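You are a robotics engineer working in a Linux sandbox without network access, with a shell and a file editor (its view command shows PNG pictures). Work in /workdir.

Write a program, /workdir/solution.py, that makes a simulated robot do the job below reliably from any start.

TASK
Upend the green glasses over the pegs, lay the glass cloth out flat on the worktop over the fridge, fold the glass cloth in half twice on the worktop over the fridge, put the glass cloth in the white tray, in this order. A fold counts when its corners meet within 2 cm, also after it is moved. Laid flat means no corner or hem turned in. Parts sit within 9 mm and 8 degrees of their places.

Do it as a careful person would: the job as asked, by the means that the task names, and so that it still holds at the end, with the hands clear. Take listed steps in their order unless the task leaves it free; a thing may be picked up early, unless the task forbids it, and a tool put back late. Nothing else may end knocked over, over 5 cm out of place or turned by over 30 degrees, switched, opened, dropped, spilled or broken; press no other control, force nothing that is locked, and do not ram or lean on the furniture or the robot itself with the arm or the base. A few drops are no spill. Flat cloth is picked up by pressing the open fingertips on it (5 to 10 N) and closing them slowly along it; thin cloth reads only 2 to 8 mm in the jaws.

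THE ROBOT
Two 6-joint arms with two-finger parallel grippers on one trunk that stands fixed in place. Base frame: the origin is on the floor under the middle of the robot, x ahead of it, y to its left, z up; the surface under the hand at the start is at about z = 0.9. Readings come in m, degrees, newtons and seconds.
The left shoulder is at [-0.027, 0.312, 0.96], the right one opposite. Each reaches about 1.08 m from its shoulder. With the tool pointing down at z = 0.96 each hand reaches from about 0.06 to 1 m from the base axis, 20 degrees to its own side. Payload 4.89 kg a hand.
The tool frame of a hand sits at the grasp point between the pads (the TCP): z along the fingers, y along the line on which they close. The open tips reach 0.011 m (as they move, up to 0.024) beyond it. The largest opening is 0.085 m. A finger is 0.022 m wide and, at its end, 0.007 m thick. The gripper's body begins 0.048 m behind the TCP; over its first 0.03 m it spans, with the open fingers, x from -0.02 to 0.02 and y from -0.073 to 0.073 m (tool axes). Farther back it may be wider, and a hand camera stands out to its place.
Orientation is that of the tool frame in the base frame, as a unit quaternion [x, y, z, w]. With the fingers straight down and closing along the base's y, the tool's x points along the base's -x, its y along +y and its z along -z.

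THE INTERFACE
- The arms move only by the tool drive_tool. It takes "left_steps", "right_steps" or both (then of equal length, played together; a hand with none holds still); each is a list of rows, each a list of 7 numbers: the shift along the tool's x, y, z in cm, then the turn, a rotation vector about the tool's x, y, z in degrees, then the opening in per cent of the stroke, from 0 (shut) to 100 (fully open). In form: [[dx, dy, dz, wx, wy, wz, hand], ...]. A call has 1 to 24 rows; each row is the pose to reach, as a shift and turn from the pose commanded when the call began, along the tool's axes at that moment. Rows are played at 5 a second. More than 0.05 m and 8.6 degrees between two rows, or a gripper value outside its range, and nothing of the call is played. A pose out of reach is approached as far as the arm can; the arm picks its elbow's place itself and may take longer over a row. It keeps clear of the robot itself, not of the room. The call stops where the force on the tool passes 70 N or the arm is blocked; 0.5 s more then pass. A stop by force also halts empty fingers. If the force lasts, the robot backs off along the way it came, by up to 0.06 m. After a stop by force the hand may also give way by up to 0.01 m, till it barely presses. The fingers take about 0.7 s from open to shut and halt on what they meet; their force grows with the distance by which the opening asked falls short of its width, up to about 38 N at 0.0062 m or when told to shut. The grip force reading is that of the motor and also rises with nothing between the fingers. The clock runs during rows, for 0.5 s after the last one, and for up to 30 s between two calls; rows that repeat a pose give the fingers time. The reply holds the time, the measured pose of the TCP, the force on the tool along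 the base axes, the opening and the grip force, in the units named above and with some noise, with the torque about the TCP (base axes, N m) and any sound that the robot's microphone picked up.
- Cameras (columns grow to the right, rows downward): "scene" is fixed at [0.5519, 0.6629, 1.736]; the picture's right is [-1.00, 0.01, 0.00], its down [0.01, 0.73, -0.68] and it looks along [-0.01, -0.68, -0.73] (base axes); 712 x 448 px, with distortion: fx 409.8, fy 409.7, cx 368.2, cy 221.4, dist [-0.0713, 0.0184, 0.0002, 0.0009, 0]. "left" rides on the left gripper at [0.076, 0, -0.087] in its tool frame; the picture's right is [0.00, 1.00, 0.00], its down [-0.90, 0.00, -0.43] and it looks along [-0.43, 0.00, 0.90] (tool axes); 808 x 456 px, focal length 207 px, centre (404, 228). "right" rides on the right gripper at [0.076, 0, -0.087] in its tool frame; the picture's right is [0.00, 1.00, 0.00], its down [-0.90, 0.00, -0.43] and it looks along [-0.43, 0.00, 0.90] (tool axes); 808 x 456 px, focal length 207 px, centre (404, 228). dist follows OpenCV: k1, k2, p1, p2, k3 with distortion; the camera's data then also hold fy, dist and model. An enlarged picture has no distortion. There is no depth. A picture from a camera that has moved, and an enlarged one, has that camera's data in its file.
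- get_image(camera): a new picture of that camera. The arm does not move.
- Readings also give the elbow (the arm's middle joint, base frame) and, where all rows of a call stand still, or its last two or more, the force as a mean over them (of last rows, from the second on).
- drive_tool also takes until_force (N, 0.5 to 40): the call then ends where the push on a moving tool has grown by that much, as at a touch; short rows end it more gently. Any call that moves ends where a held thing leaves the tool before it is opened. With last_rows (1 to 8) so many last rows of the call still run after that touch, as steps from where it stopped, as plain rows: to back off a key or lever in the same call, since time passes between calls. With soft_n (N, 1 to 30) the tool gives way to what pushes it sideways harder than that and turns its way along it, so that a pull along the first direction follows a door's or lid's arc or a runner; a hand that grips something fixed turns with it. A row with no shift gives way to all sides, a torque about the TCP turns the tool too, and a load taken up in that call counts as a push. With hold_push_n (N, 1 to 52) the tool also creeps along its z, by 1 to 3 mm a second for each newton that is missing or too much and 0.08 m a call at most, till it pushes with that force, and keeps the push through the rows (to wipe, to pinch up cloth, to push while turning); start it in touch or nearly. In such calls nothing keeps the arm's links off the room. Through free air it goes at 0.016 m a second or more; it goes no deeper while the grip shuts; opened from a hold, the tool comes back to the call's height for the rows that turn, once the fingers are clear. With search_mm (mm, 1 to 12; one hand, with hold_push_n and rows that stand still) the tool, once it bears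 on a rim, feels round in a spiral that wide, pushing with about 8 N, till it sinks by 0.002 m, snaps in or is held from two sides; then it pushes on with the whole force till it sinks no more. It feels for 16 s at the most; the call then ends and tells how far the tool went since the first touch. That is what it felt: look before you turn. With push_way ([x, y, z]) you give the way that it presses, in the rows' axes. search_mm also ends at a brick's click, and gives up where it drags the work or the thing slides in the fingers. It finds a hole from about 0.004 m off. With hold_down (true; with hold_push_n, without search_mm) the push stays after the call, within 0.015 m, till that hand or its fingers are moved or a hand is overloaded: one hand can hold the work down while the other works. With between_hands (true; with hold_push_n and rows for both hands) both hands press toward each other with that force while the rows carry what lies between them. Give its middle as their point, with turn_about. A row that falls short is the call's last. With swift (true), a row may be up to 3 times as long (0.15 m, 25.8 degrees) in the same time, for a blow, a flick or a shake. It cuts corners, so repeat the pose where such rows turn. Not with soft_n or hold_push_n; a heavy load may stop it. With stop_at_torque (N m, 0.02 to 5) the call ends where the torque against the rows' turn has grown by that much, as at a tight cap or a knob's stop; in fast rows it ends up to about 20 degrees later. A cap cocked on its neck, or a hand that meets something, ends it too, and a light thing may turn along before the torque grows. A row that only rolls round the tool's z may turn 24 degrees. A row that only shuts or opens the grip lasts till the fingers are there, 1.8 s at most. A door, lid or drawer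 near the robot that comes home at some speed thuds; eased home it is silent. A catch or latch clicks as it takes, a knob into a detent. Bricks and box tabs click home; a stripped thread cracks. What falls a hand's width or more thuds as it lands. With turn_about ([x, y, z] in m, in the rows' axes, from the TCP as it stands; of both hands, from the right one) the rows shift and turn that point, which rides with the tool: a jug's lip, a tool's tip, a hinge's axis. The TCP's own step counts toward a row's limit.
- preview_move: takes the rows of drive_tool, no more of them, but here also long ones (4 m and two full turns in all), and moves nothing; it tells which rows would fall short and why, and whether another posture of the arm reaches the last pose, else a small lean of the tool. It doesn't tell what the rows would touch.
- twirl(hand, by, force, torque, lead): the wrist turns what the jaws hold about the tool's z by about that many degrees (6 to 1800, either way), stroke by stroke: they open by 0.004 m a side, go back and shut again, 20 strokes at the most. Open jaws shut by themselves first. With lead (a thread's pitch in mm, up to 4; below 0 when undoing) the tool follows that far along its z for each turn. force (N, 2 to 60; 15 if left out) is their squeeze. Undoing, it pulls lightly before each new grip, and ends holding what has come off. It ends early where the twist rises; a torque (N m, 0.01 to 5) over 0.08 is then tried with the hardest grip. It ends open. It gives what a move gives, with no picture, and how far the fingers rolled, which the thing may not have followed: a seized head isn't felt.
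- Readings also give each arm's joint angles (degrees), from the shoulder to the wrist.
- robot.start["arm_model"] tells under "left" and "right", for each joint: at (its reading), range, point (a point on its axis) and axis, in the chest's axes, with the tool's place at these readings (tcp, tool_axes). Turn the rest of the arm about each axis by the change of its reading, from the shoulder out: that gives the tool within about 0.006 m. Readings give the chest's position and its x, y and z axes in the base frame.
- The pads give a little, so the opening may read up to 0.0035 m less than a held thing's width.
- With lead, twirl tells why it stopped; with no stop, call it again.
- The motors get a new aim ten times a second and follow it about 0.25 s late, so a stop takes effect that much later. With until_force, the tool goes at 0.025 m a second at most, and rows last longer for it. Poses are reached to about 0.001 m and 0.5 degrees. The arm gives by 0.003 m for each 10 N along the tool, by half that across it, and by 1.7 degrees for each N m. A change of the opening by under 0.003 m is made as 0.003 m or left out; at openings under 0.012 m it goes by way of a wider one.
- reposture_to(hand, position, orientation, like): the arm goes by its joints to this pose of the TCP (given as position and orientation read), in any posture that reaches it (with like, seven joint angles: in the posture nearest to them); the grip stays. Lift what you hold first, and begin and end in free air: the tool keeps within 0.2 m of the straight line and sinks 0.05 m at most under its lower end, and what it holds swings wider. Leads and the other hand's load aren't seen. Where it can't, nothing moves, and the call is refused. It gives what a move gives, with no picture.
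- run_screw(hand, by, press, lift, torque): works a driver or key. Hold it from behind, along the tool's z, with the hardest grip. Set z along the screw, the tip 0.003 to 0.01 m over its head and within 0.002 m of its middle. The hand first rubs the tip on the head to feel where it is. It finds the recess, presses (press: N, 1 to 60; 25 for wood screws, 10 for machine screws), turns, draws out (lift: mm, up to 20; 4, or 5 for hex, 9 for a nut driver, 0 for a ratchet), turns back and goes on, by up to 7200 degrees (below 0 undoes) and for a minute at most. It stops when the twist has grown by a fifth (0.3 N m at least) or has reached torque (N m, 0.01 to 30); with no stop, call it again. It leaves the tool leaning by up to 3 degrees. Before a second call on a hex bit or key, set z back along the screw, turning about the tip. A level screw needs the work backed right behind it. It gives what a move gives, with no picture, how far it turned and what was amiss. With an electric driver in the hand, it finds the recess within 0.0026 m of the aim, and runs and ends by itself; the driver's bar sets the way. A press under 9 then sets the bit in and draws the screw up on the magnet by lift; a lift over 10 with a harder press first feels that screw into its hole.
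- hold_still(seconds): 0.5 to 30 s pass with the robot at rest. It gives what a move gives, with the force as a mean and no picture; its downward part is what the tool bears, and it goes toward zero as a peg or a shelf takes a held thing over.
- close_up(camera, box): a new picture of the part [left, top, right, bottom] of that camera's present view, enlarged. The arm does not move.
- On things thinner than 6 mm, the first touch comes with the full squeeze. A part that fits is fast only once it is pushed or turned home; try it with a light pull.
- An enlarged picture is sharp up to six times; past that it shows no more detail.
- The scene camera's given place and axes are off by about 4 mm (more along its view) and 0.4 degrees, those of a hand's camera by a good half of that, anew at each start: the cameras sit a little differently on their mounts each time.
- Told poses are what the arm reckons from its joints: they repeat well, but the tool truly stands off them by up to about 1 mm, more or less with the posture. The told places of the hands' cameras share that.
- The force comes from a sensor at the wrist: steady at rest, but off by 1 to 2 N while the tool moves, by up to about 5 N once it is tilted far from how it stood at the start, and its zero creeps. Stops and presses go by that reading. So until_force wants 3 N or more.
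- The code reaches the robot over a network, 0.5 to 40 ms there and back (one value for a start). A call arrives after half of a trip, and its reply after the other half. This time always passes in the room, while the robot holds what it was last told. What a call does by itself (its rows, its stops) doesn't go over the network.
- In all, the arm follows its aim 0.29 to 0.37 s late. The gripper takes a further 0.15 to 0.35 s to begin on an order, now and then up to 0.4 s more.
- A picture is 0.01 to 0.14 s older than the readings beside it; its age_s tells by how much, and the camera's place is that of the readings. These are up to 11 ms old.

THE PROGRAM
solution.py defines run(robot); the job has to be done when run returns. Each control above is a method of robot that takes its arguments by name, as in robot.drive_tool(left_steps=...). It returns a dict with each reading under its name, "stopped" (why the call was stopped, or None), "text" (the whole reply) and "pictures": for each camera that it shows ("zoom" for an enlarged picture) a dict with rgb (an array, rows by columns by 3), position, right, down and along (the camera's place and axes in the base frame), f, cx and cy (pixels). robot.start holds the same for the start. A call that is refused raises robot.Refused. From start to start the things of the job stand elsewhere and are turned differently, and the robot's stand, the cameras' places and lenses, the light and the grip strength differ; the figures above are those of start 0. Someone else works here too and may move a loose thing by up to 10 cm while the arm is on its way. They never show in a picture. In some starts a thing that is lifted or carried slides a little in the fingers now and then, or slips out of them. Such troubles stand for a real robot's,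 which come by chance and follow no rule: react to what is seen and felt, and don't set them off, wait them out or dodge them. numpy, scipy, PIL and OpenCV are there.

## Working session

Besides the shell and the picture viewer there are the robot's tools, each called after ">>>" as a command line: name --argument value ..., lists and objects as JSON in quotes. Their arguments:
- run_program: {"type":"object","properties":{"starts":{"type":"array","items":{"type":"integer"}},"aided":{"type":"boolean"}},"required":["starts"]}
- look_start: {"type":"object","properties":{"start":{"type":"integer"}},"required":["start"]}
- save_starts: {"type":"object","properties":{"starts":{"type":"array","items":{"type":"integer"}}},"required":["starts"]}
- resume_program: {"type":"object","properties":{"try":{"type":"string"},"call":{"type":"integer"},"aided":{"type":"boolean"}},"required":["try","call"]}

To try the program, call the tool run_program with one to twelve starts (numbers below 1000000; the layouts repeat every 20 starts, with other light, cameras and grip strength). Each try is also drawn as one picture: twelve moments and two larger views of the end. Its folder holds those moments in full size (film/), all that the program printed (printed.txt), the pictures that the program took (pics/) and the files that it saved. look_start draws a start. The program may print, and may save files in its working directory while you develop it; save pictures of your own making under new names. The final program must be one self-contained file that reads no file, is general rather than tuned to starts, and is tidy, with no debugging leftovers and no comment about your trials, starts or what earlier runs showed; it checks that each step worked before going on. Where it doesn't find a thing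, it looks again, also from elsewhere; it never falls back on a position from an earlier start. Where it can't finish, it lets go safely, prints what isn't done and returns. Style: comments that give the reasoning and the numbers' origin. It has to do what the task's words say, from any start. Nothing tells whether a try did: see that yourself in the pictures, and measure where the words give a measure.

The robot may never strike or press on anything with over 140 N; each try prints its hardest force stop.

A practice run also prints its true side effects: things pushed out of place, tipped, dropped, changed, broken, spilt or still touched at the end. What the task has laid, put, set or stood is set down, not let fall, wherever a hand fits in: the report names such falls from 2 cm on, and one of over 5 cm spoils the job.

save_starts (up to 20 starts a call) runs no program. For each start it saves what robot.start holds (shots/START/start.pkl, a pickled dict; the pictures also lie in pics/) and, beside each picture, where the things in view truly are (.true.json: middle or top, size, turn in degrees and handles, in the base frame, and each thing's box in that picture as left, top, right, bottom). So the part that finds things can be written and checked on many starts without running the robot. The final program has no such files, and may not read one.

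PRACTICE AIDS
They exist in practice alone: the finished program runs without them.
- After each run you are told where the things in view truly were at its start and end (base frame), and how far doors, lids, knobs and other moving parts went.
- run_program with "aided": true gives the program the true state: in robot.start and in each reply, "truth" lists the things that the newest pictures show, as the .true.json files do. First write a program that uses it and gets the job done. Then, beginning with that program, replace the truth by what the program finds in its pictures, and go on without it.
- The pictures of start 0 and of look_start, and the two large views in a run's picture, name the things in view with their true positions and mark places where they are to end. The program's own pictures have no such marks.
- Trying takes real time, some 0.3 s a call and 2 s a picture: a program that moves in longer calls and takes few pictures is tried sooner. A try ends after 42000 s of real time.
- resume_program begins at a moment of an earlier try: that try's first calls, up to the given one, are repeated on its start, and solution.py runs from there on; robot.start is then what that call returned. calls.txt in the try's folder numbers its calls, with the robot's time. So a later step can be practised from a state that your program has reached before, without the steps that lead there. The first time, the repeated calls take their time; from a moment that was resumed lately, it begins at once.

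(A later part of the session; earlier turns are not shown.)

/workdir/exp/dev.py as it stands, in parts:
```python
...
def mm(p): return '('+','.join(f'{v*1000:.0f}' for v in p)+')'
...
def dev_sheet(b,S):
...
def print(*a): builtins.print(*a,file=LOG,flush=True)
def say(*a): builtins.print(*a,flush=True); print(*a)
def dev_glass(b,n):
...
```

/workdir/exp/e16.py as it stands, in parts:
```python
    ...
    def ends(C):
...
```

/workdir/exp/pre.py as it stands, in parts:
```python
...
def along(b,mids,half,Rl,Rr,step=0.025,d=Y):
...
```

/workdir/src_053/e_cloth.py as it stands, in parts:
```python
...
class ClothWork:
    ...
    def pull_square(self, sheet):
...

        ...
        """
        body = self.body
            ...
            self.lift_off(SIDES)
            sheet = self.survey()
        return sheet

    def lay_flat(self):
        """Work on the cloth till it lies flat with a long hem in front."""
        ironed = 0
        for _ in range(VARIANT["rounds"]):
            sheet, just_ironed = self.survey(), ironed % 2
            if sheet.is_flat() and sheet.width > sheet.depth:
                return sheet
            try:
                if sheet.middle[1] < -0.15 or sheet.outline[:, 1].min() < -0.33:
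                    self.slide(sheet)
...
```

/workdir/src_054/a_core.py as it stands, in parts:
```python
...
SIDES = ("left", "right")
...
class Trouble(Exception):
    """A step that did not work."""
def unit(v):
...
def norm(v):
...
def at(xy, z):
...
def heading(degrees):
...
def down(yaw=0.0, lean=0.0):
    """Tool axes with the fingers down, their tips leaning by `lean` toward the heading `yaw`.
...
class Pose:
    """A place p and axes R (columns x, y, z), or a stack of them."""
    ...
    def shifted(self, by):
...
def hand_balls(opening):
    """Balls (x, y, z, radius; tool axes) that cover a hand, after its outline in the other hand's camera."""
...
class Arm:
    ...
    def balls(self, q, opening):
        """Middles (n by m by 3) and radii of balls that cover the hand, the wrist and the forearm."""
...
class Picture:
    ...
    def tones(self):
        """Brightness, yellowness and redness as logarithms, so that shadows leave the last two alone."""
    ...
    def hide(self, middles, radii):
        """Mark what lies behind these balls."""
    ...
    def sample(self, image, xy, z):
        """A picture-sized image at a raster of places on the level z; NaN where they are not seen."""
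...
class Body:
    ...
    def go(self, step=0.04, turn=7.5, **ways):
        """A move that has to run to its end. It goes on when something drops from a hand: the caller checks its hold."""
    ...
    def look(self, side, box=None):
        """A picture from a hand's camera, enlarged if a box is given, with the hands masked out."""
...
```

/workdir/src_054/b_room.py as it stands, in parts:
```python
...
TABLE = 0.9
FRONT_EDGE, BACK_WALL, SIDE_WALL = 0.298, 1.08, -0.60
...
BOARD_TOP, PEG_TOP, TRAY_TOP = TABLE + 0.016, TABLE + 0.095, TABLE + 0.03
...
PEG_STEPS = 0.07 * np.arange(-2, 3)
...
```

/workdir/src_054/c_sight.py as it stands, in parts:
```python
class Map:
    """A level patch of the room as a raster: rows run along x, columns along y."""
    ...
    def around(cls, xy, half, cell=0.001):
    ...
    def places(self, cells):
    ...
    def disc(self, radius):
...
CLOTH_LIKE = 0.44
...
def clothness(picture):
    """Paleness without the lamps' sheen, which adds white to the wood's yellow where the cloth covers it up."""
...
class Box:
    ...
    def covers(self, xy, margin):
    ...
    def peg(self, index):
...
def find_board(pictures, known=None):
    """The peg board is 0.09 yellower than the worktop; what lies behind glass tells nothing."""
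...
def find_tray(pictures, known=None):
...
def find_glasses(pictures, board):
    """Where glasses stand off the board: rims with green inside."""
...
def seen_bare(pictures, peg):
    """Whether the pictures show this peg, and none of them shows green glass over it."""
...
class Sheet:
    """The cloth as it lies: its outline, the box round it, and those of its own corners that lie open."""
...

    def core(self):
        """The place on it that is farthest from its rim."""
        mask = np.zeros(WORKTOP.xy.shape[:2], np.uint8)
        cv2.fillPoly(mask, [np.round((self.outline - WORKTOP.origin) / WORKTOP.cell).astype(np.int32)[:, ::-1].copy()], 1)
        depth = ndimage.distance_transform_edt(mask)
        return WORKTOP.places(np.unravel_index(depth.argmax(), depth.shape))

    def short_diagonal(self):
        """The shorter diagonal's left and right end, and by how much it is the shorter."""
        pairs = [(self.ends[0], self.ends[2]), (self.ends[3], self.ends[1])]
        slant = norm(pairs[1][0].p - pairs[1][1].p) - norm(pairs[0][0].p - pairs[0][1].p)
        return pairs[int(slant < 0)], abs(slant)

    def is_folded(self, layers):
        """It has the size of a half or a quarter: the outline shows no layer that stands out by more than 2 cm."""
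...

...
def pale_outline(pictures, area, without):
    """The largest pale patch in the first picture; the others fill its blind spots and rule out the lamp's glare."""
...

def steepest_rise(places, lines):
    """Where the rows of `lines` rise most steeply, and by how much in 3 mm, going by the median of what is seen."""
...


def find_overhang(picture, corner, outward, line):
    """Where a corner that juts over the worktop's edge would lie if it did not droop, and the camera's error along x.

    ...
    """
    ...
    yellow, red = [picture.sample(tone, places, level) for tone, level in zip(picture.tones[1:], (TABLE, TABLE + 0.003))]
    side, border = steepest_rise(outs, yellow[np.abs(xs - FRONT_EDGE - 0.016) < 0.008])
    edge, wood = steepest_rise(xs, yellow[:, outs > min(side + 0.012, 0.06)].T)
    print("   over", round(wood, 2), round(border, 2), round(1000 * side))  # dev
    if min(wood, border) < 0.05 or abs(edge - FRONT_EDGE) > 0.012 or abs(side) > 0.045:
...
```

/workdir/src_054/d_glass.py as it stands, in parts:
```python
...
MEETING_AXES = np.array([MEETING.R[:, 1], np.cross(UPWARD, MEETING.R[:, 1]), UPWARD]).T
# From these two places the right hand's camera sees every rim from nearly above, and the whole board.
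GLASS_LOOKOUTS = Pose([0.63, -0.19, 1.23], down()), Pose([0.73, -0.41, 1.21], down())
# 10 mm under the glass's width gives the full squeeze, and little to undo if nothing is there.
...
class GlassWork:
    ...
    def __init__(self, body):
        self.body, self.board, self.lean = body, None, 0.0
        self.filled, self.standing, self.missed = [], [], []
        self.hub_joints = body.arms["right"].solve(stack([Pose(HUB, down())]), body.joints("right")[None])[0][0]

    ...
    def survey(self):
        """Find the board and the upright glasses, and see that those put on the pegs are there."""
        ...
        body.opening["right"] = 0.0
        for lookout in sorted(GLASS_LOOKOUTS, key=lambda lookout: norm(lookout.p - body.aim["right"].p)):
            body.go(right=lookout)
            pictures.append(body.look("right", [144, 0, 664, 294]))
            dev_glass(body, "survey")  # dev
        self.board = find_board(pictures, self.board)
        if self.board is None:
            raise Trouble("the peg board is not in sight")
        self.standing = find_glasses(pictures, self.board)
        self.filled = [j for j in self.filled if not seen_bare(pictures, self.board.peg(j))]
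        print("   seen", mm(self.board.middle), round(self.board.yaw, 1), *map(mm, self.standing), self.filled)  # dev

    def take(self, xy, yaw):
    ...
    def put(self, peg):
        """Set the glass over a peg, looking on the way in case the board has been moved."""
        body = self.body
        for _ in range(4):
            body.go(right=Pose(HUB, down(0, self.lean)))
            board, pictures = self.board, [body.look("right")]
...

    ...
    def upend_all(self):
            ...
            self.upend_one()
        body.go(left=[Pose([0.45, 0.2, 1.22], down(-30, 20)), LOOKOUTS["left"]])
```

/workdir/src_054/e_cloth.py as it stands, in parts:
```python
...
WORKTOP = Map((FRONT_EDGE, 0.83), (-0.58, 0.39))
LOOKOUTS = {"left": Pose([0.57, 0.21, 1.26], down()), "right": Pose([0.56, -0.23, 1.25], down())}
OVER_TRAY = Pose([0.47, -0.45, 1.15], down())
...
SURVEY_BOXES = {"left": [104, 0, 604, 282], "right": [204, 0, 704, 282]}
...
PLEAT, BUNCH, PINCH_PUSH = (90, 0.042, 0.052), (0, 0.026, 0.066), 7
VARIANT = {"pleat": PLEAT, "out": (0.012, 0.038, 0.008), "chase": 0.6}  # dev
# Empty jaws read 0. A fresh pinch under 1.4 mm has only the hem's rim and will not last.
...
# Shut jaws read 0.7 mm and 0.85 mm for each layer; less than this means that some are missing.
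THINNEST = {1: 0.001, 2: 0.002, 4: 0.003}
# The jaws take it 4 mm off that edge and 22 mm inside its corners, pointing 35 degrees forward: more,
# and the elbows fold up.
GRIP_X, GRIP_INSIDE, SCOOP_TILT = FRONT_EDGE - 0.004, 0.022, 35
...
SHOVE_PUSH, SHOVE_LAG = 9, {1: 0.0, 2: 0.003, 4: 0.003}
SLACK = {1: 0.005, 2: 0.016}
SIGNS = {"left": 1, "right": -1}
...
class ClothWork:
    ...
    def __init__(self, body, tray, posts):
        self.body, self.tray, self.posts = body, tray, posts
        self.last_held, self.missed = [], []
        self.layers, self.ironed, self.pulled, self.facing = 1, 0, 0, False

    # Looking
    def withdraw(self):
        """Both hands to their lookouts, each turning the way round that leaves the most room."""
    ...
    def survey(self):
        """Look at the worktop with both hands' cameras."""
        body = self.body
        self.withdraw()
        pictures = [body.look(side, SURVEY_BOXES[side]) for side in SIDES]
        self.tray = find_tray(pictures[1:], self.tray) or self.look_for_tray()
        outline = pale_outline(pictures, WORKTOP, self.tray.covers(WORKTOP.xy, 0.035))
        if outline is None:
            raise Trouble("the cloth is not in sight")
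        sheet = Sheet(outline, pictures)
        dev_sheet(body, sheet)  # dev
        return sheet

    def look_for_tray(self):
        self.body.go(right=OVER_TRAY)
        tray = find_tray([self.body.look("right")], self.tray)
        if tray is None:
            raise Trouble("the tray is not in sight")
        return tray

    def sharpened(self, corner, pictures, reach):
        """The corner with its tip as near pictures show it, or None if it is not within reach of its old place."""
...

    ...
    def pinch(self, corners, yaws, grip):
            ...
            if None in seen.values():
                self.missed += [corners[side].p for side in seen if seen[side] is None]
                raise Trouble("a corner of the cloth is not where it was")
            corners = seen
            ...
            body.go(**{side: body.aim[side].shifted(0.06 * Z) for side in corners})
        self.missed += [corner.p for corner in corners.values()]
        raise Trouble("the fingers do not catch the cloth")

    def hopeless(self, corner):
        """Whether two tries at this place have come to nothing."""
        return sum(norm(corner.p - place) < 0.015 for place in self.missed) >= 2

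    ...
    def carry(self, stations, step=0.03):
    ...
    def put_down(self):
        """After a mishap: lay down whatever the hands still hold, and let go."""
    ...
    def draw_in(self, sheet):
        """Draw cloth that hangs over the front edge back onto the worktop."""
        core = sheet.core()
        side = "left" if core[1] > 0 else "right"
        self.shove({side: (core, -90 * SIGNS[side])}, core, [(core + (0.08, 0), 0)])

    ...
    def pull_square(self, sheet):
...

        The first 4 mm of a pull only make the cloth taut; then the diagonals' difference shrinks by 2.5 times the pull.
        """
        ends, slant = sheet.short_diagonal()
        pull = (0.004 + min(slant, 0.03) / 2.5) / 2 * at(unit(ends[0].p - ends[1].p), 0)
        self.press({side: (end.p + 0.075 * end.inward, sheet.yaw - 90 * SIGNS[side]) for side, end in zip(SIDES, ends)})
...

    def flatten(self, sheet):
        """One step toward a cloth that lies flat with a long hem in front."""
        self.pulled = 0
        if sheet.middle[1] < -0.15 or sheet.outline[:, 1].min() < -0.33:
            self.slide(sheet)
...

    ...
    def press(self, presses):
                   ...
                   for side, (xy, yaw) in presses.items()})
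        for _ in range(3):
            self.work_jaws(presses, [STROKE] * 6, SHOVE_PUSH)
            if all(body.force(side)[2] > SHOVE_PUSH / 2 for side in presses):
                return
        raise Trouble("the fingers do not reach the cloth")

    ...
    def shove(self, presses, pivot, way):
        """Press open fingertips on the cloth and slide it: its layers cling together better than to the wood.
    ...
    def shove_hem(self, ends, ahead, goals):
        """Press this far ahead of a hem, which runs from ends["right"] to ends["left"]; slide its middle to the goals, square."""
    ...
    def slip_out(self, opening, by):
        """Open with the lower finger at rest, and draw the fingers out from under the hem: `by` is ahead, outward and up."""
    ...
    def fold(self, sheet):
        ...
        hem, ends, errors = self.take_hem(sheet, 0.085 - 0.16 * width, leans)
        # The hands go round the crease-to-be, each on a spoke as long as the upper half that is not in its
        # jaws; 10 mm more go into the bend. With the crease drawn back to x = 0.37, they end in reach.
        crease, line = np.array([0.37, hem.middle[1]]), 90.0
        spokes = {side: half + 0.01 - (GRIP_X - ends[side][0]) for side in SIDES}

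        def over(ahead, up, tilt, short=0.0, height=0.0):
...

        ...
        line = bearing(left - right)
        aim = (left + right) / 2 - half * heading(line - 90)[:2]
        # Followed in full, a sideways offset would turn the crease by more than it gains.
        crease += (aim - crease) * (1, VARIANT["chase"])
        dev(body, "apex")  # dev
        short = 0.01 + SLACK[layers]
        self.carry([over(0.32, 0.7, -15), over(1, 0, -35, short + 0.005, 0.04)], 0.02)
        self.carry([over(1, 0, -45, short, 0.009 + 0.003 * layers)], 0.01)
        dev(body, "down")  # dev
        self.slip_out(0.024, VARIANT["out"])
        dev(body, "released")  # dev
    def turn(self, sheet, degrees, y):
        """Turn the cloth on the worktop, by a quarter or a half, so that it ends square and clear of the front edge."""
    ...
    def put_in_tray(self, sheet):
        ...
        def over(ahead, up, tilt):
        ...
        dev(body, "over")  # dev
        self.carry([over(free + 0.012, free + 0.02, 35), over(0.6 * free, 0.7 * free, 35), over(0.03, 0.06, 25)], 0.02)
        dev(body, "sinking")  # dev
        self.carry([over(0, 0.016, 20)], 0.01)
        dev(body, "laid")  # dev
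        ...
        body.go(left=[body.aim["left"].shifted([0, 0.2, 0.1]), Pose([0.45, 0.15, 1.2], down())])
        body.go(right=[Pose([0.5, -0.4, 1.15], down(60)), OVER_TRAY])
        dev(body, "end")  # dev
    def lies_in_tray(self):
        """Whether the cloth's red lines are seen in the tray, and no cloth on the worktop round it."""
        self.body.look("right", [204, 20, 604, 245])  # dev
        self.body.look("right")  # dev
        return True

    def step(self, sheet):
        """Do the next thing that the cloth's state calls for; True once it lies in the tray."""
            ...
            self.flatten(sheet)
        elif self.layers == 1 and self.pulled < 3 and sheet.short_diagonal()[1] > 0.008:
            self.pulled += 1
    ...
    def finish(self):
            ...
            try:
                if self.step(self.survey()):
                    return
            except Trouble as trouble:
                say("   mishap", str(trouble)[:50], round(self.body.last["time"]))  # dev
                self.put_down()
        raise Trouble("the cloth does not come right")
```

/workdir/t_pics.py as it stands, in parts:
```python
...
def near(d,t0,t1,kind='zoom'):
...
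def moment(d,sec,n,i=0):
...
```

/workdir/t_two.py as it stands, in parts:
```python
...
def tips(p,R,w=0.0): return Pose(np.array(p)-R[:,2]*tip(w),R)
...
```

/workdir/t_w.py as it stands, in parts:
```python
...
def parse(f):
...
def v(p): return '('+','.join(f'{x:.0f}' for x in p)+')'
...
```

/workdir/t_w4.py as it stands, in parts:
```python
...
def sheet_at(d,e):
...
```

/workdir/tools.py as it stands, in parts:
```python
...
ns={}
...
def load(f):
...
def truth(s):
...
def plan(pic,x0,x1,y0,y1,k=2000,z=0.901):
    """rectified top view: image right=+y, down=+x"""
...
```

View /workdir/v/a.png

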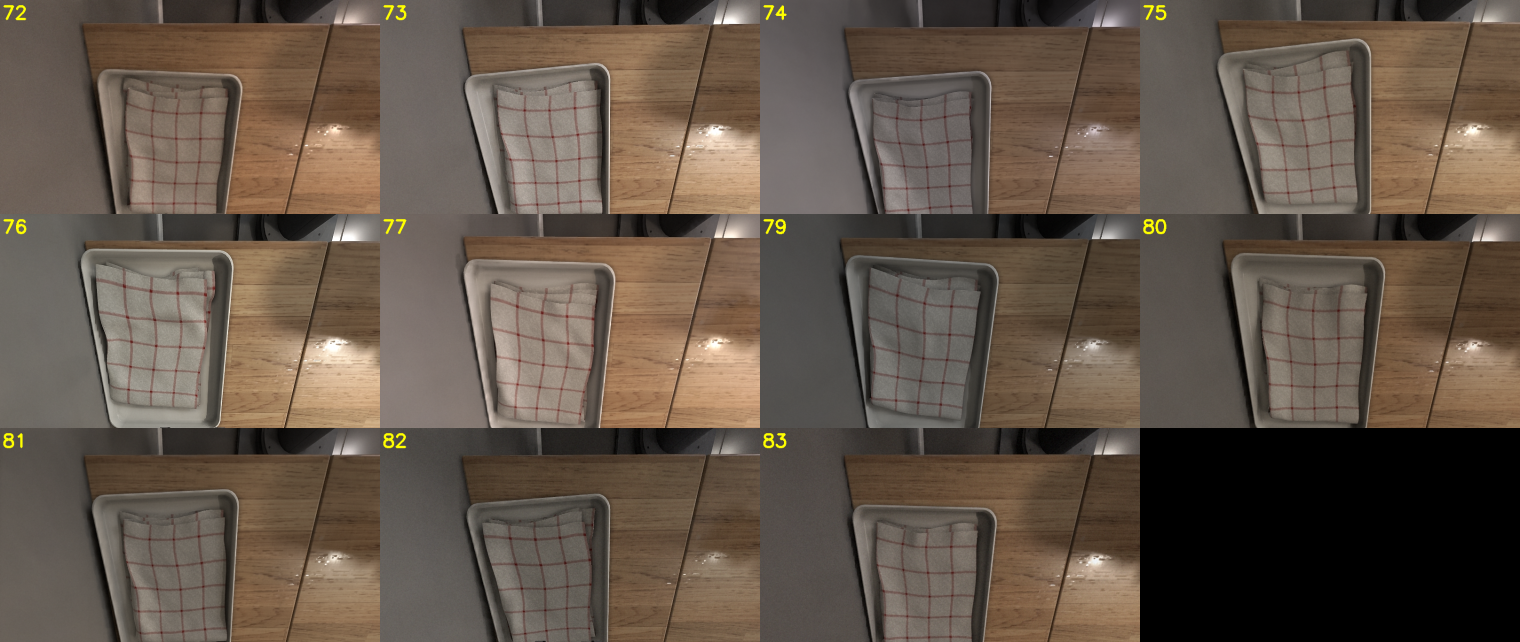

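```bash
cd /workdir && cat > t_x4.py <<'E'
from t_pics import *
from t_w4 import sheet_at
from t_v import *
def rise(S):
    out=[]
    for end in S.ends:
        area=Map.around(end.p+.02*end.inward,.07); tips=[]
        for p in S.pictures:
            o=pale_outline([p],area,np.zeros(area.xy.shape[:2],bool))
            tips.append(o[np.argmin(o@end.inward)] if o is not None else end.p*np.nan)
        out.append(tips[1]-tips[0])
    return np.round(1000*np.array(out))
for r in (54,51):
  for d in sorted(glob.glob(f'runs/{r:03d}_*')):
    e=moment(d,'flat','survey',-1)
    if e and float(e['open'])>.95:
        S=sheet_at(d,e); print(d[-2:],*map(v,rise(S)),e['C'][:,2], round(S.ends[0].p[1],3))
d='runs/054_start80'; ims=[]
for i in (1,2,-1):
    e=moment(d,'flat','survey',i+(i>0)); S=sheet_at(d,e)
    ims.append(np.vstack([plan(p,.34,.47,.18,.33,k=2600) for p in S.pictures]))
cv2.imwrite('v/a.png',np.hstack(ims))
E
python t_x4.py
```

```text
72 (-14,-17) (-8,-2) (-6,-4) (-4,2) [1 1 1 1] 0.265
73 (-11,-18) (-4,0) (-3,2) (-5,4) [1 1 1 1] 0.267
74 (0,-6) (-3,0) (-1,-3) (1,-3) [1 1 1 1] 0.266
75 (-9,-13) (-8,-3) (-4,-6) (-3,1) [1 1 1 1] 0.265
76 (-6,-42) (-3,3) (-6,1) (-2,3) [4 1 1 1] 0.316
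77 (-7,-53) (-2,3) (-2,3) (0,2) [2 1 1 1] 0.319
78 (1,-9) (-1,4) (-1,-1) (1,-4) [3 1 1 1] 0.265
79 (-1,-3) (-3,1) (-2,-1) (-1,0) [1 1 1 1] 0.265
80 (4,-2) (4,-2) (5,-4) (7,-1) [ 1 23  1  1] 0.269
81 (-3,-11) (0,-1) (1,-2) (1,2) [1 1 1 1] 0.271
82 (-6,-46) (0,-2) (-5,1) (-7,-6) [1 1 1 1] 0.317
83 (-2,-14) (2,0) (3,3) (2,9) [1 1 1 1] 0.274
60 (3,-5) (3,-4) (3,-3) (5,-2) [1 1 1 1] 0.259
61 (-3,-10) (-1,2) (-1,2) (-1,5) [1 1 1 1] 0.261
62 (8,-1) (6,6) (4,-1) (8,-3) [5 1 1 1] 0.26
63 (-4,-1) (-3,0) (0,1) (-2,4) [1 1 1 1] 0.266
64 (-2,11) (-4,8) (0,1) (6,9) [5 1 1 1] 0.237
65 (-5,0) (-4,1) (-5,1) (-5,-1) [2 1 1 1] 0.258
66 (-1,3) (-2,4) (0,-2) (4,3) [5 1 1 1] 0.23
67 (-2,-20) (-1,1) (-3,-3) (-2,-6) [2 7 1 1] 0.263
68 (-11,7) (-8,5) (-4,7) (-5,15) [1 1 1 1] 0.253
70 (-1,-1) (0,-7) (5,-8) (3,0) [1 1 1 1] 0.256
71 (3,-6) (6,-1) (3,-2) (0,-5) [3 1 1 1] 0.263
```

View /workdir/v/a.png

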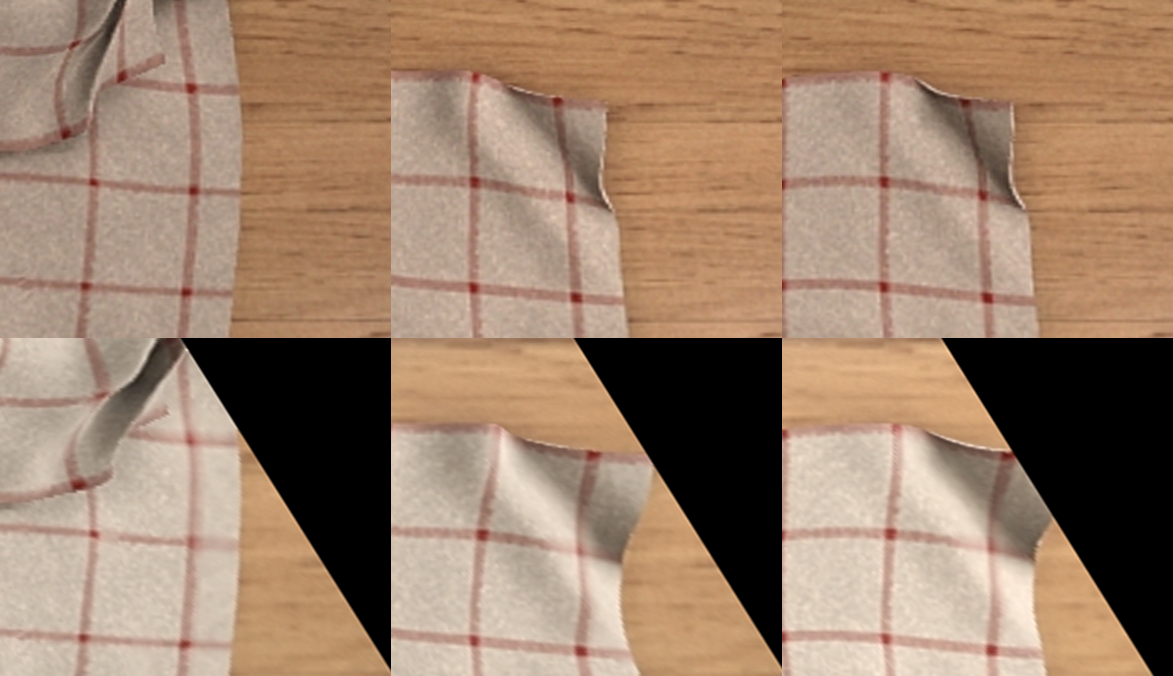

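```bash
cd /workdir && cat > t_j8.py <<'E'
from t_w import *
for r in sys.argv[1:]:
  for d in sorted(glob.glob(f'runs/{int(r):03d}_*')):
    P=parse(d+'/log.txt'); s=''
    for sec in ('fold1','fold2'):
        M=[e for e in P if e['sec']==sec and e['n'] in('scooped','drawn','apex')]
        R=[e for e in P if e['sec']==sec and e['n']=='released']
        if R:
            C=R[0]['C']; s+=f" {sec} "+' '.join(f"{e['wl']}/{e['wr']}" for e in M[-3:])+f" G {np.linalg.norm(C[0]-C[3]):.0f} {np.linalg.norm(C[1]-C[2]):.0f} |"
    print(d[-2:],s)
E
python t_j8.py 51 54; grep -h 'over ' runs/054_*/log.txt | grep '^   over' | awk '{print $3}' | sort -n | head -12 | tr '\n' ' '; cat t_j3.py; cat t_dry4.py
```

```text
60  fold1 2.2/1.5 2.2/1.5 2.2/1.5 G 36 23 |
61  fold1 1.9/1.9 1.5/1.5 1.5/1.5 G 11 9 | fold2 2.5/3.7 2.5/3.7 2.5/3.7 G 201 12 |
62  fold1 2.1/2.7 2.1/2.4 2.1/2.4 G 32 14 | fold2 3.3/2.7 2.4/2.4 2.4/2.4 G 30 14 |
63  fold1 2.0/1.5 1.5/1.5 1.5/1.5 G 13 14 | fold2 3.5/4.7 2.7/2.5 2.7/2.5 G 15 12 |
64  fold1 2.0/2.0 1.7/1.7 1.7/1.7 G 17 7 |
65  fold1 1.9/1.6 1.6/1.6 1.6/1.6 G 11 15 | fold2 3.5/3.2 2.4/2.4 2.4/2.4 G 15 14 |
66  fold1 1.5/2.0 1.5/1.5 1.5/1.5 G 15 21 | fold2 3.2/2.8 2.4/2.4 2.4/2.4 G 20 21 |
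67  fold1 2.0/2.0 2.0/2.0 2.0/1.5 G 8 7 | fold2 2.8/10.4 2.4/2.8 2.4/2.8 G 29 9 |
68  fold1 1.5/1.5 1.5/1.5 1.5/1.5 G 16 10 | fold2 4.4/2.9 2.9/2.5 2.9/2.5 G 21 9 |
69 
70  fold1 2.7/1.5 2.7/1.5 2.7/1.5 G 11 25 | fold2 2.4/2.7 2.4/2.4 2.4/2.4 G 25 10 |
71  fold1 1.6/1.6 1.6/1.6 1.6/1.6 G 17 8 | fold2 2.9/2.9 2.9/2.4 2.9/2.4 G 23 7 |
72  fold1 2.0/2.0 1.6/2.0 1.6/2.0 G 3 10 | fold2 2.8/2.8 2.4/2.4 2.4/2.4 G 9 7 |
73  fold1 2.3/1.6 2.0/1.6 2.0/1.6 G 6 11 | fold2 3.1/3.5 2.3/2.3 2.3/2.3 G 10 10 |
74  fold1 1.5/1.5 1.5/1.5 1.5/1.5 G 10 7 | fold2 3.6/2.8 2.4/2.4 2.4/2.4 G 11 7 |
75  fold1 2.0/2.3 2.0/2.0 2.0/2.0 G 7 8 | fold2 5.6/2.9 2.3/2.3 2.3/2.3 G 15 7 |
76  fold1 2.0/1.6 1.6/1.6 1.6/1.6 G 10 6 | fold2 2.8/3.2 2.4/2.4 2.4/2.4 G 19 11 |
77  fold1 2.4/1.9 1.9/1.6 1.9/1.6 G 5 5 | fold2 2.7/3.2 2.4/2.4 2.4/2.4 G 5 11 |
78  fold1 1.6/1.6 1.6/1.6 1.6/1.6 G 6 8 |
79  fold1 1.6/1.6 1.6/1.6 1.6/1.6 G 5 9 | fold2 2.9/2.9 2.3/2.3 2.3/2.3 G 9 9 |
80  fold1 2.4/1.6 2.4/1.6 2.4/1.6 G 11 53 | fold2 4.0/2.4 3.2/2.4 3.2/2.4 G 21 54 |
81  fold1 2.0/1.7 2.0/1.7 2.0/1.7 G 5 10 | fold2 3.1/2.8 2.5/2.5 2.5/2.5 G 9 10 |
82  fold1 1.9/1.5 1.5/1.5 1.5/1.5 G 9 5 | fold2 3.0/4.2 2.3/2.3 2.3/2.3 G 19 12 |
83  fold1 1.6/1.6 1.6/1.6 1.6/1.6 G 7 12 | fold2 3.2/2.7 2.4/2.4 2.4/2.4 G 8 12 |
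0.04 0.05 0.05 0.06 0.07 0.07 0.09 0.11 0.13 0.13 0.14 0.16 from t_pics import *
import tools
from tools import load,find_overhang,FRONT_EDGE
for d in sorted(glob.glob(f'runs/{int(sys.argv[1]):03d}_*')):
    for sec,line in (('fold1',.04),('fold2',.06),('tray',.06)):
        e=moment(d,sec,'edge',0) or moment(d,sec,'trouble',0)
        if not e: continue
        F=near(d,e['t']-1.5,e['t']+.6)[-2:]; out=[]
        for f,h,sg in zip(F,'LR',(1,-1)):
            r=find_overhang(load(f),np.array([.28,e[h][1]/1000+sg*.022]),sg,line)
            C=e['C'][(e['C'][:,0]<320)&(np.abs(e['C'][:,1]-e[h][1])<70)]
            out.append(f"{h} {v(r[0]*1000) if r else None} T {' '.join(map(v,C))}")
        print(d[-2:],sec,e['n'][5:],'|',*out)
from t_dry3 import *
import tools
ns['say']=print
ns['find_overhang']=lambda p,c,s,l:(c,0.0); ns['find_tray']=lambda p,k=None:k
def mk():
    R,B,W=fresh(); B.look_at=lambda *a:None; B.width=lambda s:max(.004,B.last[s+'_width']); W.tray=Box(TRAY,.47,-.485,0); R.hold_still=lambda seconds:{}; return R,B,W
R,B,W=mk()
flat=fake((.51,.06),0,.435,.305); flat.is_flat=lambda:True
sl=fake((.51,.06),0,.435,.305); sl.is_flat=lambda:True; sl.ends[3].p=sl.ends[3].p+(0,.02)
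for S in (fake((.5,.06),4,.43,.25),sl,flat,fake((.45,.02),0,.435,.155),fake((.54,.06),0,.155,.435),fake((.47,.06),0,.155,.218),fake((.37,-.03),0,.155,.13),fake((.45,-.03),0,.155,.218)):
    W.withdraw(); print(W.layers,S.overhangs,W.step(S),round(R.least,3))
# mishaps at several stations
for layers,S in ((1,flat),(2,fake((.54,.06),0,.155,.435)),(4,fake((.45,-.03),0,.155,.218))):
  for k in range(1,7):
    for keep in ('left','right'):
        R,B,W=mk(); W.layers=layers; W.facing=True; n=[0]
        def chk():
            n[0]+=1
            if n[0]==k: raise Trouble('x')
        W.check_hold=chk; W.holds=lambda s:s==keep
        try: W.step(S)
        except Trouble:
            R.least=1; print('mishap',layers,k,keep,end=' '); W.put_down(); W.withdraw(); print(round(R.least,3))
```

```bash
cd /workdir && python - <<'E'
import re
p='src/c_sight.py'; s=open(p).read()
s=s.replace('''    side, border = steepest_rise(outs, yellow[np.abs(xs - FRONT_EDGE - 0.016) < 0.008])
    edge, wood = steepest_rise(xs, yellow[:, outs > min(side + 0.012, 0.06)].T)
''','''    # The side hem is sought right behind the edge, or farther in where a lamp's sheen bleaches the wood.
    rises = [steepest_rise(outs, yellow[np.abs(xs - FRONT_EDGE - behind) < 0.008]) for behind in (0.016, 0.034, 0.052, 0.07)]
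    side, border = max(rises, key=lambda rise: min(rise[1], 0.12))
    edge, wood = steepest_rise(xs, yellow[:, outs > min(side + 0.012, 0.06)].T)
''')
open(p,'w').write(s)
E
cat > t_j9.py <<'E'
from t_pics import *
import tools
from tools import load,find_overhang,FRONT_EDGE,ns
got=[]; ns['print']=lambda *a:got.append(a[1:]); E=[]
for r in sys.argv[1:]:
  for d in sorted(glob.glob(f'runs/{int(r):03d}_*')):
    for sec,line in (('fold1',.04),('fold2',.06),('tray',None)):
        e=moment(d,sec,'edge',0)
        if d.endswith('78') and sec=='fold2': e=dict(t=508.5,L=(0,115,0),R=(0,5,0),C=moment(d,sec,'shoved')['C'])
        if not e: continue
        F=near(d,e['t']-1.5,e['t']+.6)[-2:]
        for f,h,sg in zip(F,'LR',(1,-1)):
            q=find_overhang(load(f),np.array([.278,e[h][1]/1000+sg*.022]),sg,line)
            C=e['C'][(e['C'][:,0]<320)&(np.abs(e['C'][:,1]-e[h][1])<70)]
            err=round(sg*(q[0][1]*1000)-(sg*C[:,1]).max()) if q and len(C) else None
            if err is not None: E.append(err)
            if not q or got[-1][1]<.12 or got[-1][0]<.1 or (err and abs(err)>5): print(d[-2:],sec,h,got[-1],err)
print(len(E),np.mean(E),np.std(E))
E
python t_j9.py 54
```

```text
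73 tray L (np.float32(0.11), np.float32(0.27), -4) -6
76 fold1 L (np.float32(0.23), np.float32(0.25), 0) -6
46 -0.2391304347826087 2.5124453929492647
```

```bash
cd /workdir && python - <<'E'
def edit(p,pairs):
    s=open(p).read()
    for a,b in pairs:
        assert s.count(a)==1,(p,a[:60],s.count(a))
        s=s.replace(a,b)
    open(p,'w').write(s)

edit('src/c_sight.py',[
('''    def is_folded(self, layers):''','''    def slant(self):
        """By how much the far hem lies to the left of where it would be in a rectangle."""
        near, far = self.ends[0].p + self.ends[1].p, self.ends[2].p + self.ends[3].p
        return (far - near) / 2 @ unit(self.ends[0].p - self.ends[1].p + self.ends[3].p - self.ends[2].p)

    def curl(self, pictures):
        """How much higher than the far corners a near one stands, from a left and a right picture.

        The two cameras are about as far apart as they are high, so a raised tip seems shifted by its height.
        """
        shifts = []
        for end in self.ends:
            area = Map.around(end.p + 0.02 * end.inward, 0.07)
            outlines = [pale_outline([picture], area, np.zeros(area.xy.shape[:2], bool)) for picture in pictures]
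            left, right = [end.p if outline is None else outline[np.argmin(outline @ end.inward)] for outline in outlines]
            shifts.append(right[1] - left[1])
        print("   curl", mm(shifts))  # dev
        return max(shifts[:2]) - np.mean(shifts[2:])

    def is_folded(self, layers):'''),
('''def steepest_rise(places, lines):''','''def cloth_in(tray, picture):
    """The folded cloth's red lines fill the tray's floor, and nothing pale lies on the wood round the rim."""
    area = Map.around(tray.middle, 0.19)
    lines = cv2.morphologyEx(np.nan_to_num(picture.sample(picture.tones[2], area.xy, TABLE + 0.014)), cv2.MORPH_TOPHAT, area.disc(0.006))
    # The lines are 40 mm apart, so that no place on the cloth is more than 20 mm from one.
    covered = cv2.morphologyEx((lines > 0.06).astype(np.uint8), cv2.MORPH_CLOSE, area.disc(0.03))[tray.covers(area.xy, -0.025)].mean()
    around = tray.covers(area.xy, 0.04) & ~tray.covers(area.xy, 0.012) & (area.xy > (FRONT_EDGE + 0.025, tray.middle[1] - 0.05)).all(-1)
    outside = (picture.sample(clothness(picture), area.xy, TRAY_TOP)[around] > CLOTH_LIKE).mean()
    print("   in tray", round(covered, 2), round(outside, 3))  # dev
    return covered > 0.6 and outside < 0.05


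def steepest_rise(places, lines):'''),
])

edit('src/e_cloth.py',[
('''VARIANT = {"pleat": PLEAT, "out": (0.012, 0.038, 0.008), "chase": 0.6}  # dev''','''VARIANT = {"pleat": PLEAT, "dogleg": 0.03, "skew": 0.012}  # dev'''),
('''THINNEST = {1: 0.001, 2: 0.002, 4: 0.003}
''','''THINNEST = {1: 0.001, 2: 0.002, 4: 0.003}
DOUBLED = 0.00215
'''),
('''SLACK = {1: 0.005, 2: 0.016}''','''# How much farther than their grip the laid corners come to lie: they drop forward as the fingers leave,
# and the inner of two layers has the shorter way round the bend.
RUN_ON = {1: 0.004, 2: 0.015}'''),
('''        self.last_held, self.missed = [], []
        self.layers, self.ironed, self.pulled, self.facing = 1, 0, 0, False
''','''        self.last_held, self.tried = [], []
        self.layers, self.ironed, self.pulled, self.slant = 1, 0, 0, 0.0
        self.reversals, self.kinked, self.facing = 0, False, False
'''),
('''        """Look at the worktop with both hands' cameras."""
        body = self.body
        self.withdraw()
        pictures = [body.look(side, SURVEY_BOXES[side]) for side in SIDES]
        self.tray = find_tray(pictures[1:], self.tray) or self.look_for_tray()
        outline = pale_outline(pictures, WORKTOP, self.tray.covers(WORKTOP.xy, 0.035))
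        if outline is None:
            raise Trouble("the cloth is not in sight")
        sheet = Sheet(outline, pictures)
        dev_sheet(body, sheet)  # dev
        return sheet

    def look_for_tray(self):
        self.body.go(right=OVER_TRAY)
        tray = find_tray([self.body.look("right")], self.tray)
        if tray is None:
            raise Trouble("the tray is not in sight")
        return tray
''','''        """Look at the worktop with both hands' cameras, if need be from other places; None if no cloth is seen on it."""
        body = self.body
        self.withdraw()
        for shift in ((0, 0, 0), (0.1, -0.1, 0), (-0.08, -0.16, -0.03)):
            if any(shift):
                body.go(**{side: LOOKOUTS[side].shifted(shift) for side in SIDES})
            pictures = [body.look(side, SURVEY_BOXES[side]) for side in SIDES]
            self.tray = find_tray(pictures[1:], self.tray)
            if self.tray is None:
                continue
            outline = pale_outline(pictures, WORKTOP, self.tray.covers(WORKTOP.xy, 0.035))
            if outline is not None:
                dev_sheet(body, Sheet(outline, pictures))  # dev
                return Sheet(outline, pictures)
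        return None
'''),
('''        body = self.body
        for wider in (0, 0.012, 0.006):''','''        body = self.body
        self.tried += [corner.p for corner in corners.values()]
        for wider in (0, 0.012, 0.006):'''),
('''                self.missed += [corners[side].p for side in seen if seen[side] is None]
''',''),
('''        self.missed += [corner.p for corner in corners.values()]
''',''),
('''for place in self.missed) >= 2''','''for place in self.tried) >= 2'''),
('''        """Draw cloth that hangs over the front edge back onto the worktop."""
        core = sheet.core()
        side = "left" if core[1] > 0 else "right"
        self.shove({side: (core, -90 * SIGNS[side])}, core, [(core + (0.08, 0), 0)])''',
'''        """Draw cloth that hangs over the front edge back onto the worktop, by its far end: pushed, it would ruck up."""
        place = sheet.far_hold()
        side = "left" if place[1] > 0 else "right"
        self.shove({side: (place, -90 * SIGNS[side])}, place, [(place + (0.06, 0), 0)])'''),
('''        ends, slant = sheet.short_diagonal()
        pull = (0.004 + min(slant, 0.03) / 2.5) / 2 * at(unit(ends[0].p - ends[1].p), 0)''',
'''        self.slant = self.slant or sheet.slant()
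        ends = (sheet.ends[0], sheet.ends[2]) if sheet.slant() < 0 else (sheet.ends[3], sheet.ends[1])
        ends = (sheet.ends[0], sheet.ends[2]) if sheet.slant() > 0 else (sheet.ends[3], sheet.ends[1])
        pull = (0.004 + 0.65 * min(abs(sheet.slant()), 0.02)) / 2 * at(unit(ends[0].p - ends[1].p), 0)'''),
('''        ends = (sheet.ends[0], sheet.ends[2]) if sheet.slant() < 0 else (sheet.ends[3], sheet.ends[1])
''',''),
('''        The first 4 mm of a pull only make the cloth taut; then the diagonals' difference shrinks by 2.5 times the pull.''',
'''        The first 4 mm of a pull only make the cloth taut; then each millimetre of slant takes 0.65 mm.'''),
('''        self.pulled = 0
        if sheet.middle[1]''','''        self.pulled, self.slant = 0, 0.0
        if sheet.middle[1]'''),
('''        for _ in range(3):
            self.shove_hem(ends, 0.09, [goal + SHOVE_LAG[layers] * unit(goal - (ends["left"] + ends["right"]) / 2)])''',
'''        for _ in range(3):
            way = goal - (ends["left"] + ends["right"]) / 2
            swerve = [goal + (0.03, -VARIANT["dogleg"] * np.sign(self.slant))] if layers == 1 and way[0] < -0.03 and VARIANT["dogleg"] else []
            self.shove_hem(ends, 0.09, swerve + [goal + SHOVE_LAG[layers] * unit(way)])'''),
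('''        # The hands go round the crease-to-be, each''','''        if layers == 1 and self.reversals < 2 and max(map(body.width, SIDES)) > DOUBLED:
            self.ironed, self.kinked = 0, True
            self.slip_out(0.05, (-0.03, 0, 0))
            raise Trouble("a corner is doubled over in the jaws")
        # The hands go round the crease-to-be, each'''),
('''        crease, line = np.array([0.37, hem.middle[1]]), 90.0''','''        crease, line = np.array([0.37, hem.middle[1] + (layers == 1) * VARIANT["skew"] * np.sign(self.slant)]), 90.0'''),
('''        aim = (left + right) / 2 - half * heading(line - 90)[:2]
        # Followed in full, a sideways offset would turn the crease by more than it gains.
        crease += (aim - crease) * (1, VARIANT["chase"])
''','''        crease = (left + right) / 2 - half * heading(line - 90)[:2]
'''),
('''        short = 0.01 + SLACK[layers]''','''        short = 0.01 + RUN_ON[layers]'''),
('''        self.carry([over(1, 0, -45, short, 0.009 + 0.003 * layers)], 0.01)
''','''        # The first crease, on the left, is a roll up to 15 mm high; a finger that brushes it drags the layers along.
        low = over(1, 0, -45, short, 0.009 + 0.003 * layers)
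        self.carry([{**low, "left": low["left"].shifted(0.012 * (layers - 1) * Z)}], 0.01)
'''),
('''        self.slip_out(0.024, VARIANT["out"])''','''        self.slip_out(0.024, (0.012, 0.038, 0.008))'''),
('''over(0.6 * free, 0.7 * free, 35), over(0.03, 0.06, 25)], 0.02)''','''over(0.6 * free, 0.7 * free, 35), over(0.035, 0.06, 25)], 0.02)'''),
('''        self.carry([over(0, 0.016, 20)], 0.01)''','''        self.carry([over(0.006, 0.016, 20)], 0.01)'''),
('''        """Whether the cloth's red lines are seen in the tray, and no cloth on the worktop round it."""
        self.body.look("right", [204, 20, 604, 245])  # dev
        self.body.look("right")  # dev
        return True
''','''        self.body.go(right=OVER_TRAY)
        picture = self.body.look("right", [164, 20, 644, 291])
        self.tray = find_tray([picture], self.tray)
        return self.tray is not None and cloth_in(self.tray, picture)
'''),
('''        elif self.layers == 1 and self.pulled < 3 and sheet.short_diagonal()[1] > 0.008:''',
'''        elif self.layers == 1 and not self.pulled and self.reversals < 2 and (self.kinked or self.curls_up(sheet)):
            # A kinked corner flops over when it is scooped up; under the fold it does no harm.
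            say("   reversed")  # dev
            self.reversals, self.kinked = self.reversals + 1, False
            self.turn(sheet, -90, 0.1)
        elif self.layers == 1 and self.pulled < 2 and abs(sheet.slant()) > 0.005:'''),
('''    def sharpened(self, corner, pictures, reach):''','''    def curls_up(self, sheet):
        """Whether a near corner stands up by more than three times the 4 mm that the cameras' errors make."""
        return sheet.curl([sheet.pictures[0], self.body.look("right", [364, 0, 808, 250])]) > 0.012

    def sharpened(self, corner, pictures, reach):'''),
('''            try:
                if self.step(self.survey()):
                    return
            except Trouble as trouble:
                say("   mishap", str(trouble)[:50], round(self.body.last["time"]))  # dev
                self.put_down()
        raise Trouble("the cloth does not come right")''','''            sheet = self.survey()
            if sheet is None:
                if self.layers == 4 and self.lies_in_tray():
                    return
                raise Trouble("the cloth or the tray is not in sight")
            try:
                if self.step(sheet):
                    return
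            except Trouble as trouble:
                say("   mishap", str(trouble)[:50], round(self.body.last["time"]))  # dev
                self.put_down()
        raise Trouble("the cloth does not come right")'''),
('''        body.go(right=[Pose([0.5, -0.4, 1.15], down(60)), OVER_TRAY])''','''        body.go(right=Pose([0.5, -0.4, 1.15], down(60)))'''),
])
edit('src/c_sight.py',[
('''    def core(self):
        """The place on it that is farthest from its rim."""
''','''    def far_hold(self):
        """The farthest place on it, within reach, where open fingers (0.1 m across) both bear on it, or nearly."""
'''),
('''        depth = ndimage.distance_transform_edt(mask)
        return WORKTOP.places(np.unravel_index(depth.argmax(), depth.shape))

    def short_diagonal(self):
        """The shorter diagonal's left and right end, and by how much it is the shorter."""
        pairs = [(self.ends[0], self.ends[2]), (self.ends[3], self.ends[1])]
        slant = norm(pairs[1][0].p - pairs[1][1].p) - norm(pairs[0][0].p - pairs[0][1].p)
        return pairs[int(slant < 0)], abs(slant)
''','''        depth = ndimage.distance_transform_edt(mask) * WORKTOP.cell
        merit = np.minimum(depth, 0.06) + 0.05 * (depth - np.abs(WORKTOP.xy[..., 0] - 0.66))
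        return WORKTOP.places(np.unravel_index(merit.argmax(), merit.shape))
'''),
])
edit('src/d_glass.py',[
('''# From these two places the right hand's camera sees every rim from nearly above, and the whole board.
GLASS_LOOKOUTS = Pose([0.63, -0.19, 1.23], down()), Pose([0.73, -0.41, 1.21], down())''',
'''# From the first two places the right hand's camera sees every rim from nearly above, and the whole board.
# The other two are for a second look.
GLASS_LOOKOUTS = ((0.63, -0.19, 1.23), (0.73, -0.41, 1.21)), ((0.76, -0.2, 1.21), (0.57, -0.38, 1.23))'''),
('''        self.filled, self.standing, self.missed = [], [], []
''','''        self.filled, self.standing, self.missed, self.count = [], [], [], 0
'''),
('''        for lookout in sorted(GLASS_LOOKOUTS, key=lambda lookout: norm(lookout.p - body.aim["right"].p)):
            body.go(right=lookout)
            pictures.append(body.look("right", [144, 0, 664, 294]))
            dev_glass(body, "survey")  # dev
        self.board = find_board(pictures, self.board)
        if self.board is None:
            raise Trouble("the peg board is not in sight")
        self.standing = find_glasses(pictures, self.board)
        self.filled = [j for j in self.filled if not seen_bare(pictures, self.board.peg(j))]
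        print("   seen", mm(self.board.middle), round(self.board.yaw, 1), *map(mm, self.standing), self.filled)  # dev
''','''        for lookouts in GLASS_LOOKOUTS:
            for lookout in sorted(lookouts, key=lambda lookout: norm(lookout - body.aim["right"].p)):
                body.go(right=Pose(lookout, down()))
                pictures.append(body.look("right", [144, 0, 664, 294]))
                dev_glass(body, "survey")  # dev
            self.board = find_board(pictures, self.board)
            if self.board is not None:
                self.standing = find_glasses(pictures, self.board)
                self.filled = [j for j in self.filled if not seen_bare(pictures, self.board.peg(j))]
                self.count = max(self.count, len(self.standing) + len(self.filled))
                print("   seen", mm(self.board.middle), round(self.board.yaw, 1), *map(mm, self.standing), self.filled)  # dev
                if len(self.standing) + len(self.filled) >= len(PEG_STEPS):
                    return
        if self.board is None:
            raise Trouble("the peg board is not in sight")
'''),
('''        body.go(left=[Pose([0.45, 0.2, 1.22], down(-30, 20)), LOOKOUTS["left"]])''',
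'''        if not self.filled or len(self.filled) < min(self.count, len(PEG_STEPS)):
            raise Trouble("%d of %d glasses are on the pegs" % (len(self.filled), self.count))
        body.go(left=[Pose([0.45, 0.2, 1.22], down(-30, 20)), LOOKOUTS["left"]])'''),
])
E
cat t_dry3.py | head -60; cat t_dry.py | head -50
cat > t_x5.py <<'E'
from t_pics import *
from tools import *
from t_w4 import sheet_at
ns['mm']=lambda p:v(np.array(p)*1000)
for d in sorted(glob.glob('runs/054_*')):
    if moment(d,'tray','end'):
        f=sorted(glob.glob(d+'/pics/*right.png'),key=lambda f:int(f.split('/')[-1].split('_')[0]))[-1]
        p=load(f); R=down(); h=Pose(p.p-R@np.array([.076,0,-.087]),R); balls=hand_balls(.03); p.hide(h.p+balls[:,:3]@h.R.T,balls[:,3]+.006)
        T=find_tray([p]); t=truth(int(d[-2:]))['tray']['centre']; print(d[-2:],v(1000*(T.middle-t[:2])),end=''); cloth_in(T,p)
        e=moment(d,'flat','survey',-1); S=sheet_at(d,e); print('   empty',end=''); cloth_in(T,S.pictures[1])
        print('   slant',[round(1000*sheet_at(d,moment(d,'flat','survey',i)).slant()) for i in (-3,-2,-1)],S.far_hold(),sheet_at(d,moment(d,'fold1','survey',1)).far_hold())
E
python t_x5.py | paste - - - 
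```

```text
from t_dry2 import *
def fake(mid,yaw,w,d):
    c=[np.array(mid)+ (spin(Z,yaw)@np.array([sx*d/2,sy*w/2,0]))[:2] for sx,sy in((-1,1),(-1,-1),(1,-1),(1,1))]
    o=np.concatenate([np.linspace(c[i],c[(i+1)%4],300,endpoint=False) for i in range(4)])
    return Sheet(o,[])
class Rb2(Rb):
    least=1
    def drive_tool(s,**k):
        out=Rb.drive_tool(s,**k)
        J={side:np.radians(out.get(side+'_joint angles',s.B.last[side+'_joint angles']))[s.B.arms[side].used][None] for side in SIDES}
        (l,lr),(r,rr)=[s.B.arms[side].balls(J[side],.085) for side in SIDES]
        g=(np.linalg.norm(l[0][:,None]-r[0][None],axis=-1)-lr[:,None]-rr[None]).min(); s.least=min(s.least,g)
        return out
def fresh():
    R=Rb2(); B=R.B=Body(R); W=ClothWork(B,None,[]); W.withdraw(); B.look=lambda *a:None; W.sharpened=lambda c,p,r:c; W.stretch=lambda *a:None; R.least=1
    return R,B,W
if __name__=='__main__':
  for name,f in [('iron',lambda W:W.iron(fake((.46,.07),8,.44,.29))),('turn1',lambda W:W.turn(fake((.51,.06),0,.44,.32),-90,.1)),('turn2',lambda W:W.turn(fake((.53,.1),3,.32,.44),-90,.1)),('turn3',lambda W:W.turn(fake((.53,.1),-30,.32,.44),-90,.1)),('turn4',lambda W:W.turn(fake((.53,.1),30,.32,.44),-90,.1))]:
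    R,B,W=fresh(); print(name); f(W); W.withdraw(); print('  least',round(R.least,3))
  for s in (32,35):
    n,a,b=surveys(42,s)[1]; S=sheet(a,b,s%20); R,B,W=fresh()
    print(s,W.spread(W.neighbours(S),PLEAT)); W.withdraw(); print(R.least)
# offline: does the planning code run on recorded heaps?
from t_v import *
import builtins,time
st=pickle.load(open('shots/0/start.pkl','rb'))
class Rb:
    start=st; Refused=KeyError
    def preview_move(s,**k): return {'text':'every row is in reach'}
class Stop(Exception): pass
def halt(*a,**k): raise Stop()
ns['mm']=lambda p:np.round(np.array(p)*1000)
for s,i in ((4,1),(5,3),(5,4),(6,4),(6,5),(7,5),(8,4),(11,3)):
    n,a,b=surveys(39,s)[i]; S=sheet(a,b,s); B=Body(Rb())
    for side in SIDES:
        q=B.arms[side].trace([stack([LOOKOUTS[side]])],B.joints(side),0)[1][0]; J=np.array(B.last[side+'_joint angles']); J[B.arms[side].used]=np.degrees(q); B.last={**B.last,side+'_joint angles':J}; B.aim[side]=LOOKOUTS[side]
    W=ClothWork(B,None,[]); B.go=lambda **k:None; W.slide=lambda S:print('slide')
    def pinch(c,y,g): print('  pinch',{k:ns['mm'](v.p) for k,v in c.items()},g); raise Stop()
    W.pinch=pinch; t=time.time(); print(s,n,len(S.spurs()),len(W.neighbours(S)),len(W.far_ends(S)),end='')
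    try:
        if not (W.spread(W.neighbours(S),PLEAT) or W.spread(W.far_ends(S),BUNCH)): W.draw_out(S)
    except Stop: pass
    print('   t',round(time.time()-t,1))
for side in SIDES:
    for yaw in (-150,-60,30,120): print(side,yaw,round(B.room(W.trail(side,yaw),.0,[]),3),end='; ')
72 (-3,1)   in tray 0.94 0.0	   empty   in tray 0.0 0.0	   slant [8, 6, 4] [0.617 0.065] [0.66  0.071]
73 (-3,1)   in tray 0.95 0.0	   empty   in tray 0.0 0.0	   slant [12, 6, 4] [0.621 0.043] [0.66  0.066]
74 (-2,2)   in tray 0.87 0.0	   empty   in tray 0.0 0.0	   slant [8, 6, 5] [0.572 0.045] [0.66  0.065]
75 (-6,-2)   in tray 1.0 0.0	   empty   in tray 0.0 0.0	   slant [8, 6, 6] [0.526 0.041] [0.66  0.065]
76 (0,1)   in tray 0.89 0.0	   empty   in tray 0.0 0.0	   slant [6, 5, 5] [ 0.651 -0.056] [0.66  0.061]
77 (-2,2)   in tray 0.94 0.0	   empty   in tray 0.0 0.0	   slant [8, 5, 4] [ 0.649 -0.04 ] [0.66  0.059]
79 (-3,1)   in tray 0.87 0.0	   empty   in tray 0.0 0.0	   slant [8, 5, 5] [0.538 0.048] [0.66  0.063]
80 (1,1)   in tray 1.0 0.0	   empty   in tray 0.0 0.0	   slant [13, 9, 6] [0.629 0.046] [0.66  0.063]
81 (1,2)   in tray 0.94 0.0	   empty   in tray 0.0 0.0	   slant [9, 5, 5] [0.546 0.046] [0.66  0.067]
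82 (-1,-0)   in tray 0.92 0.0	   empty   in tray 0.0 0.0	   slant [-17, 6, 2] [ 0.645 -0.056] [0.66  0.059]
83 (-0,3)   in tray 0.91 0.0	   empty   in tray 0.0 0.0	   slant [15, 9, 4] [0.53  0.049] [0.66  0.066]
```

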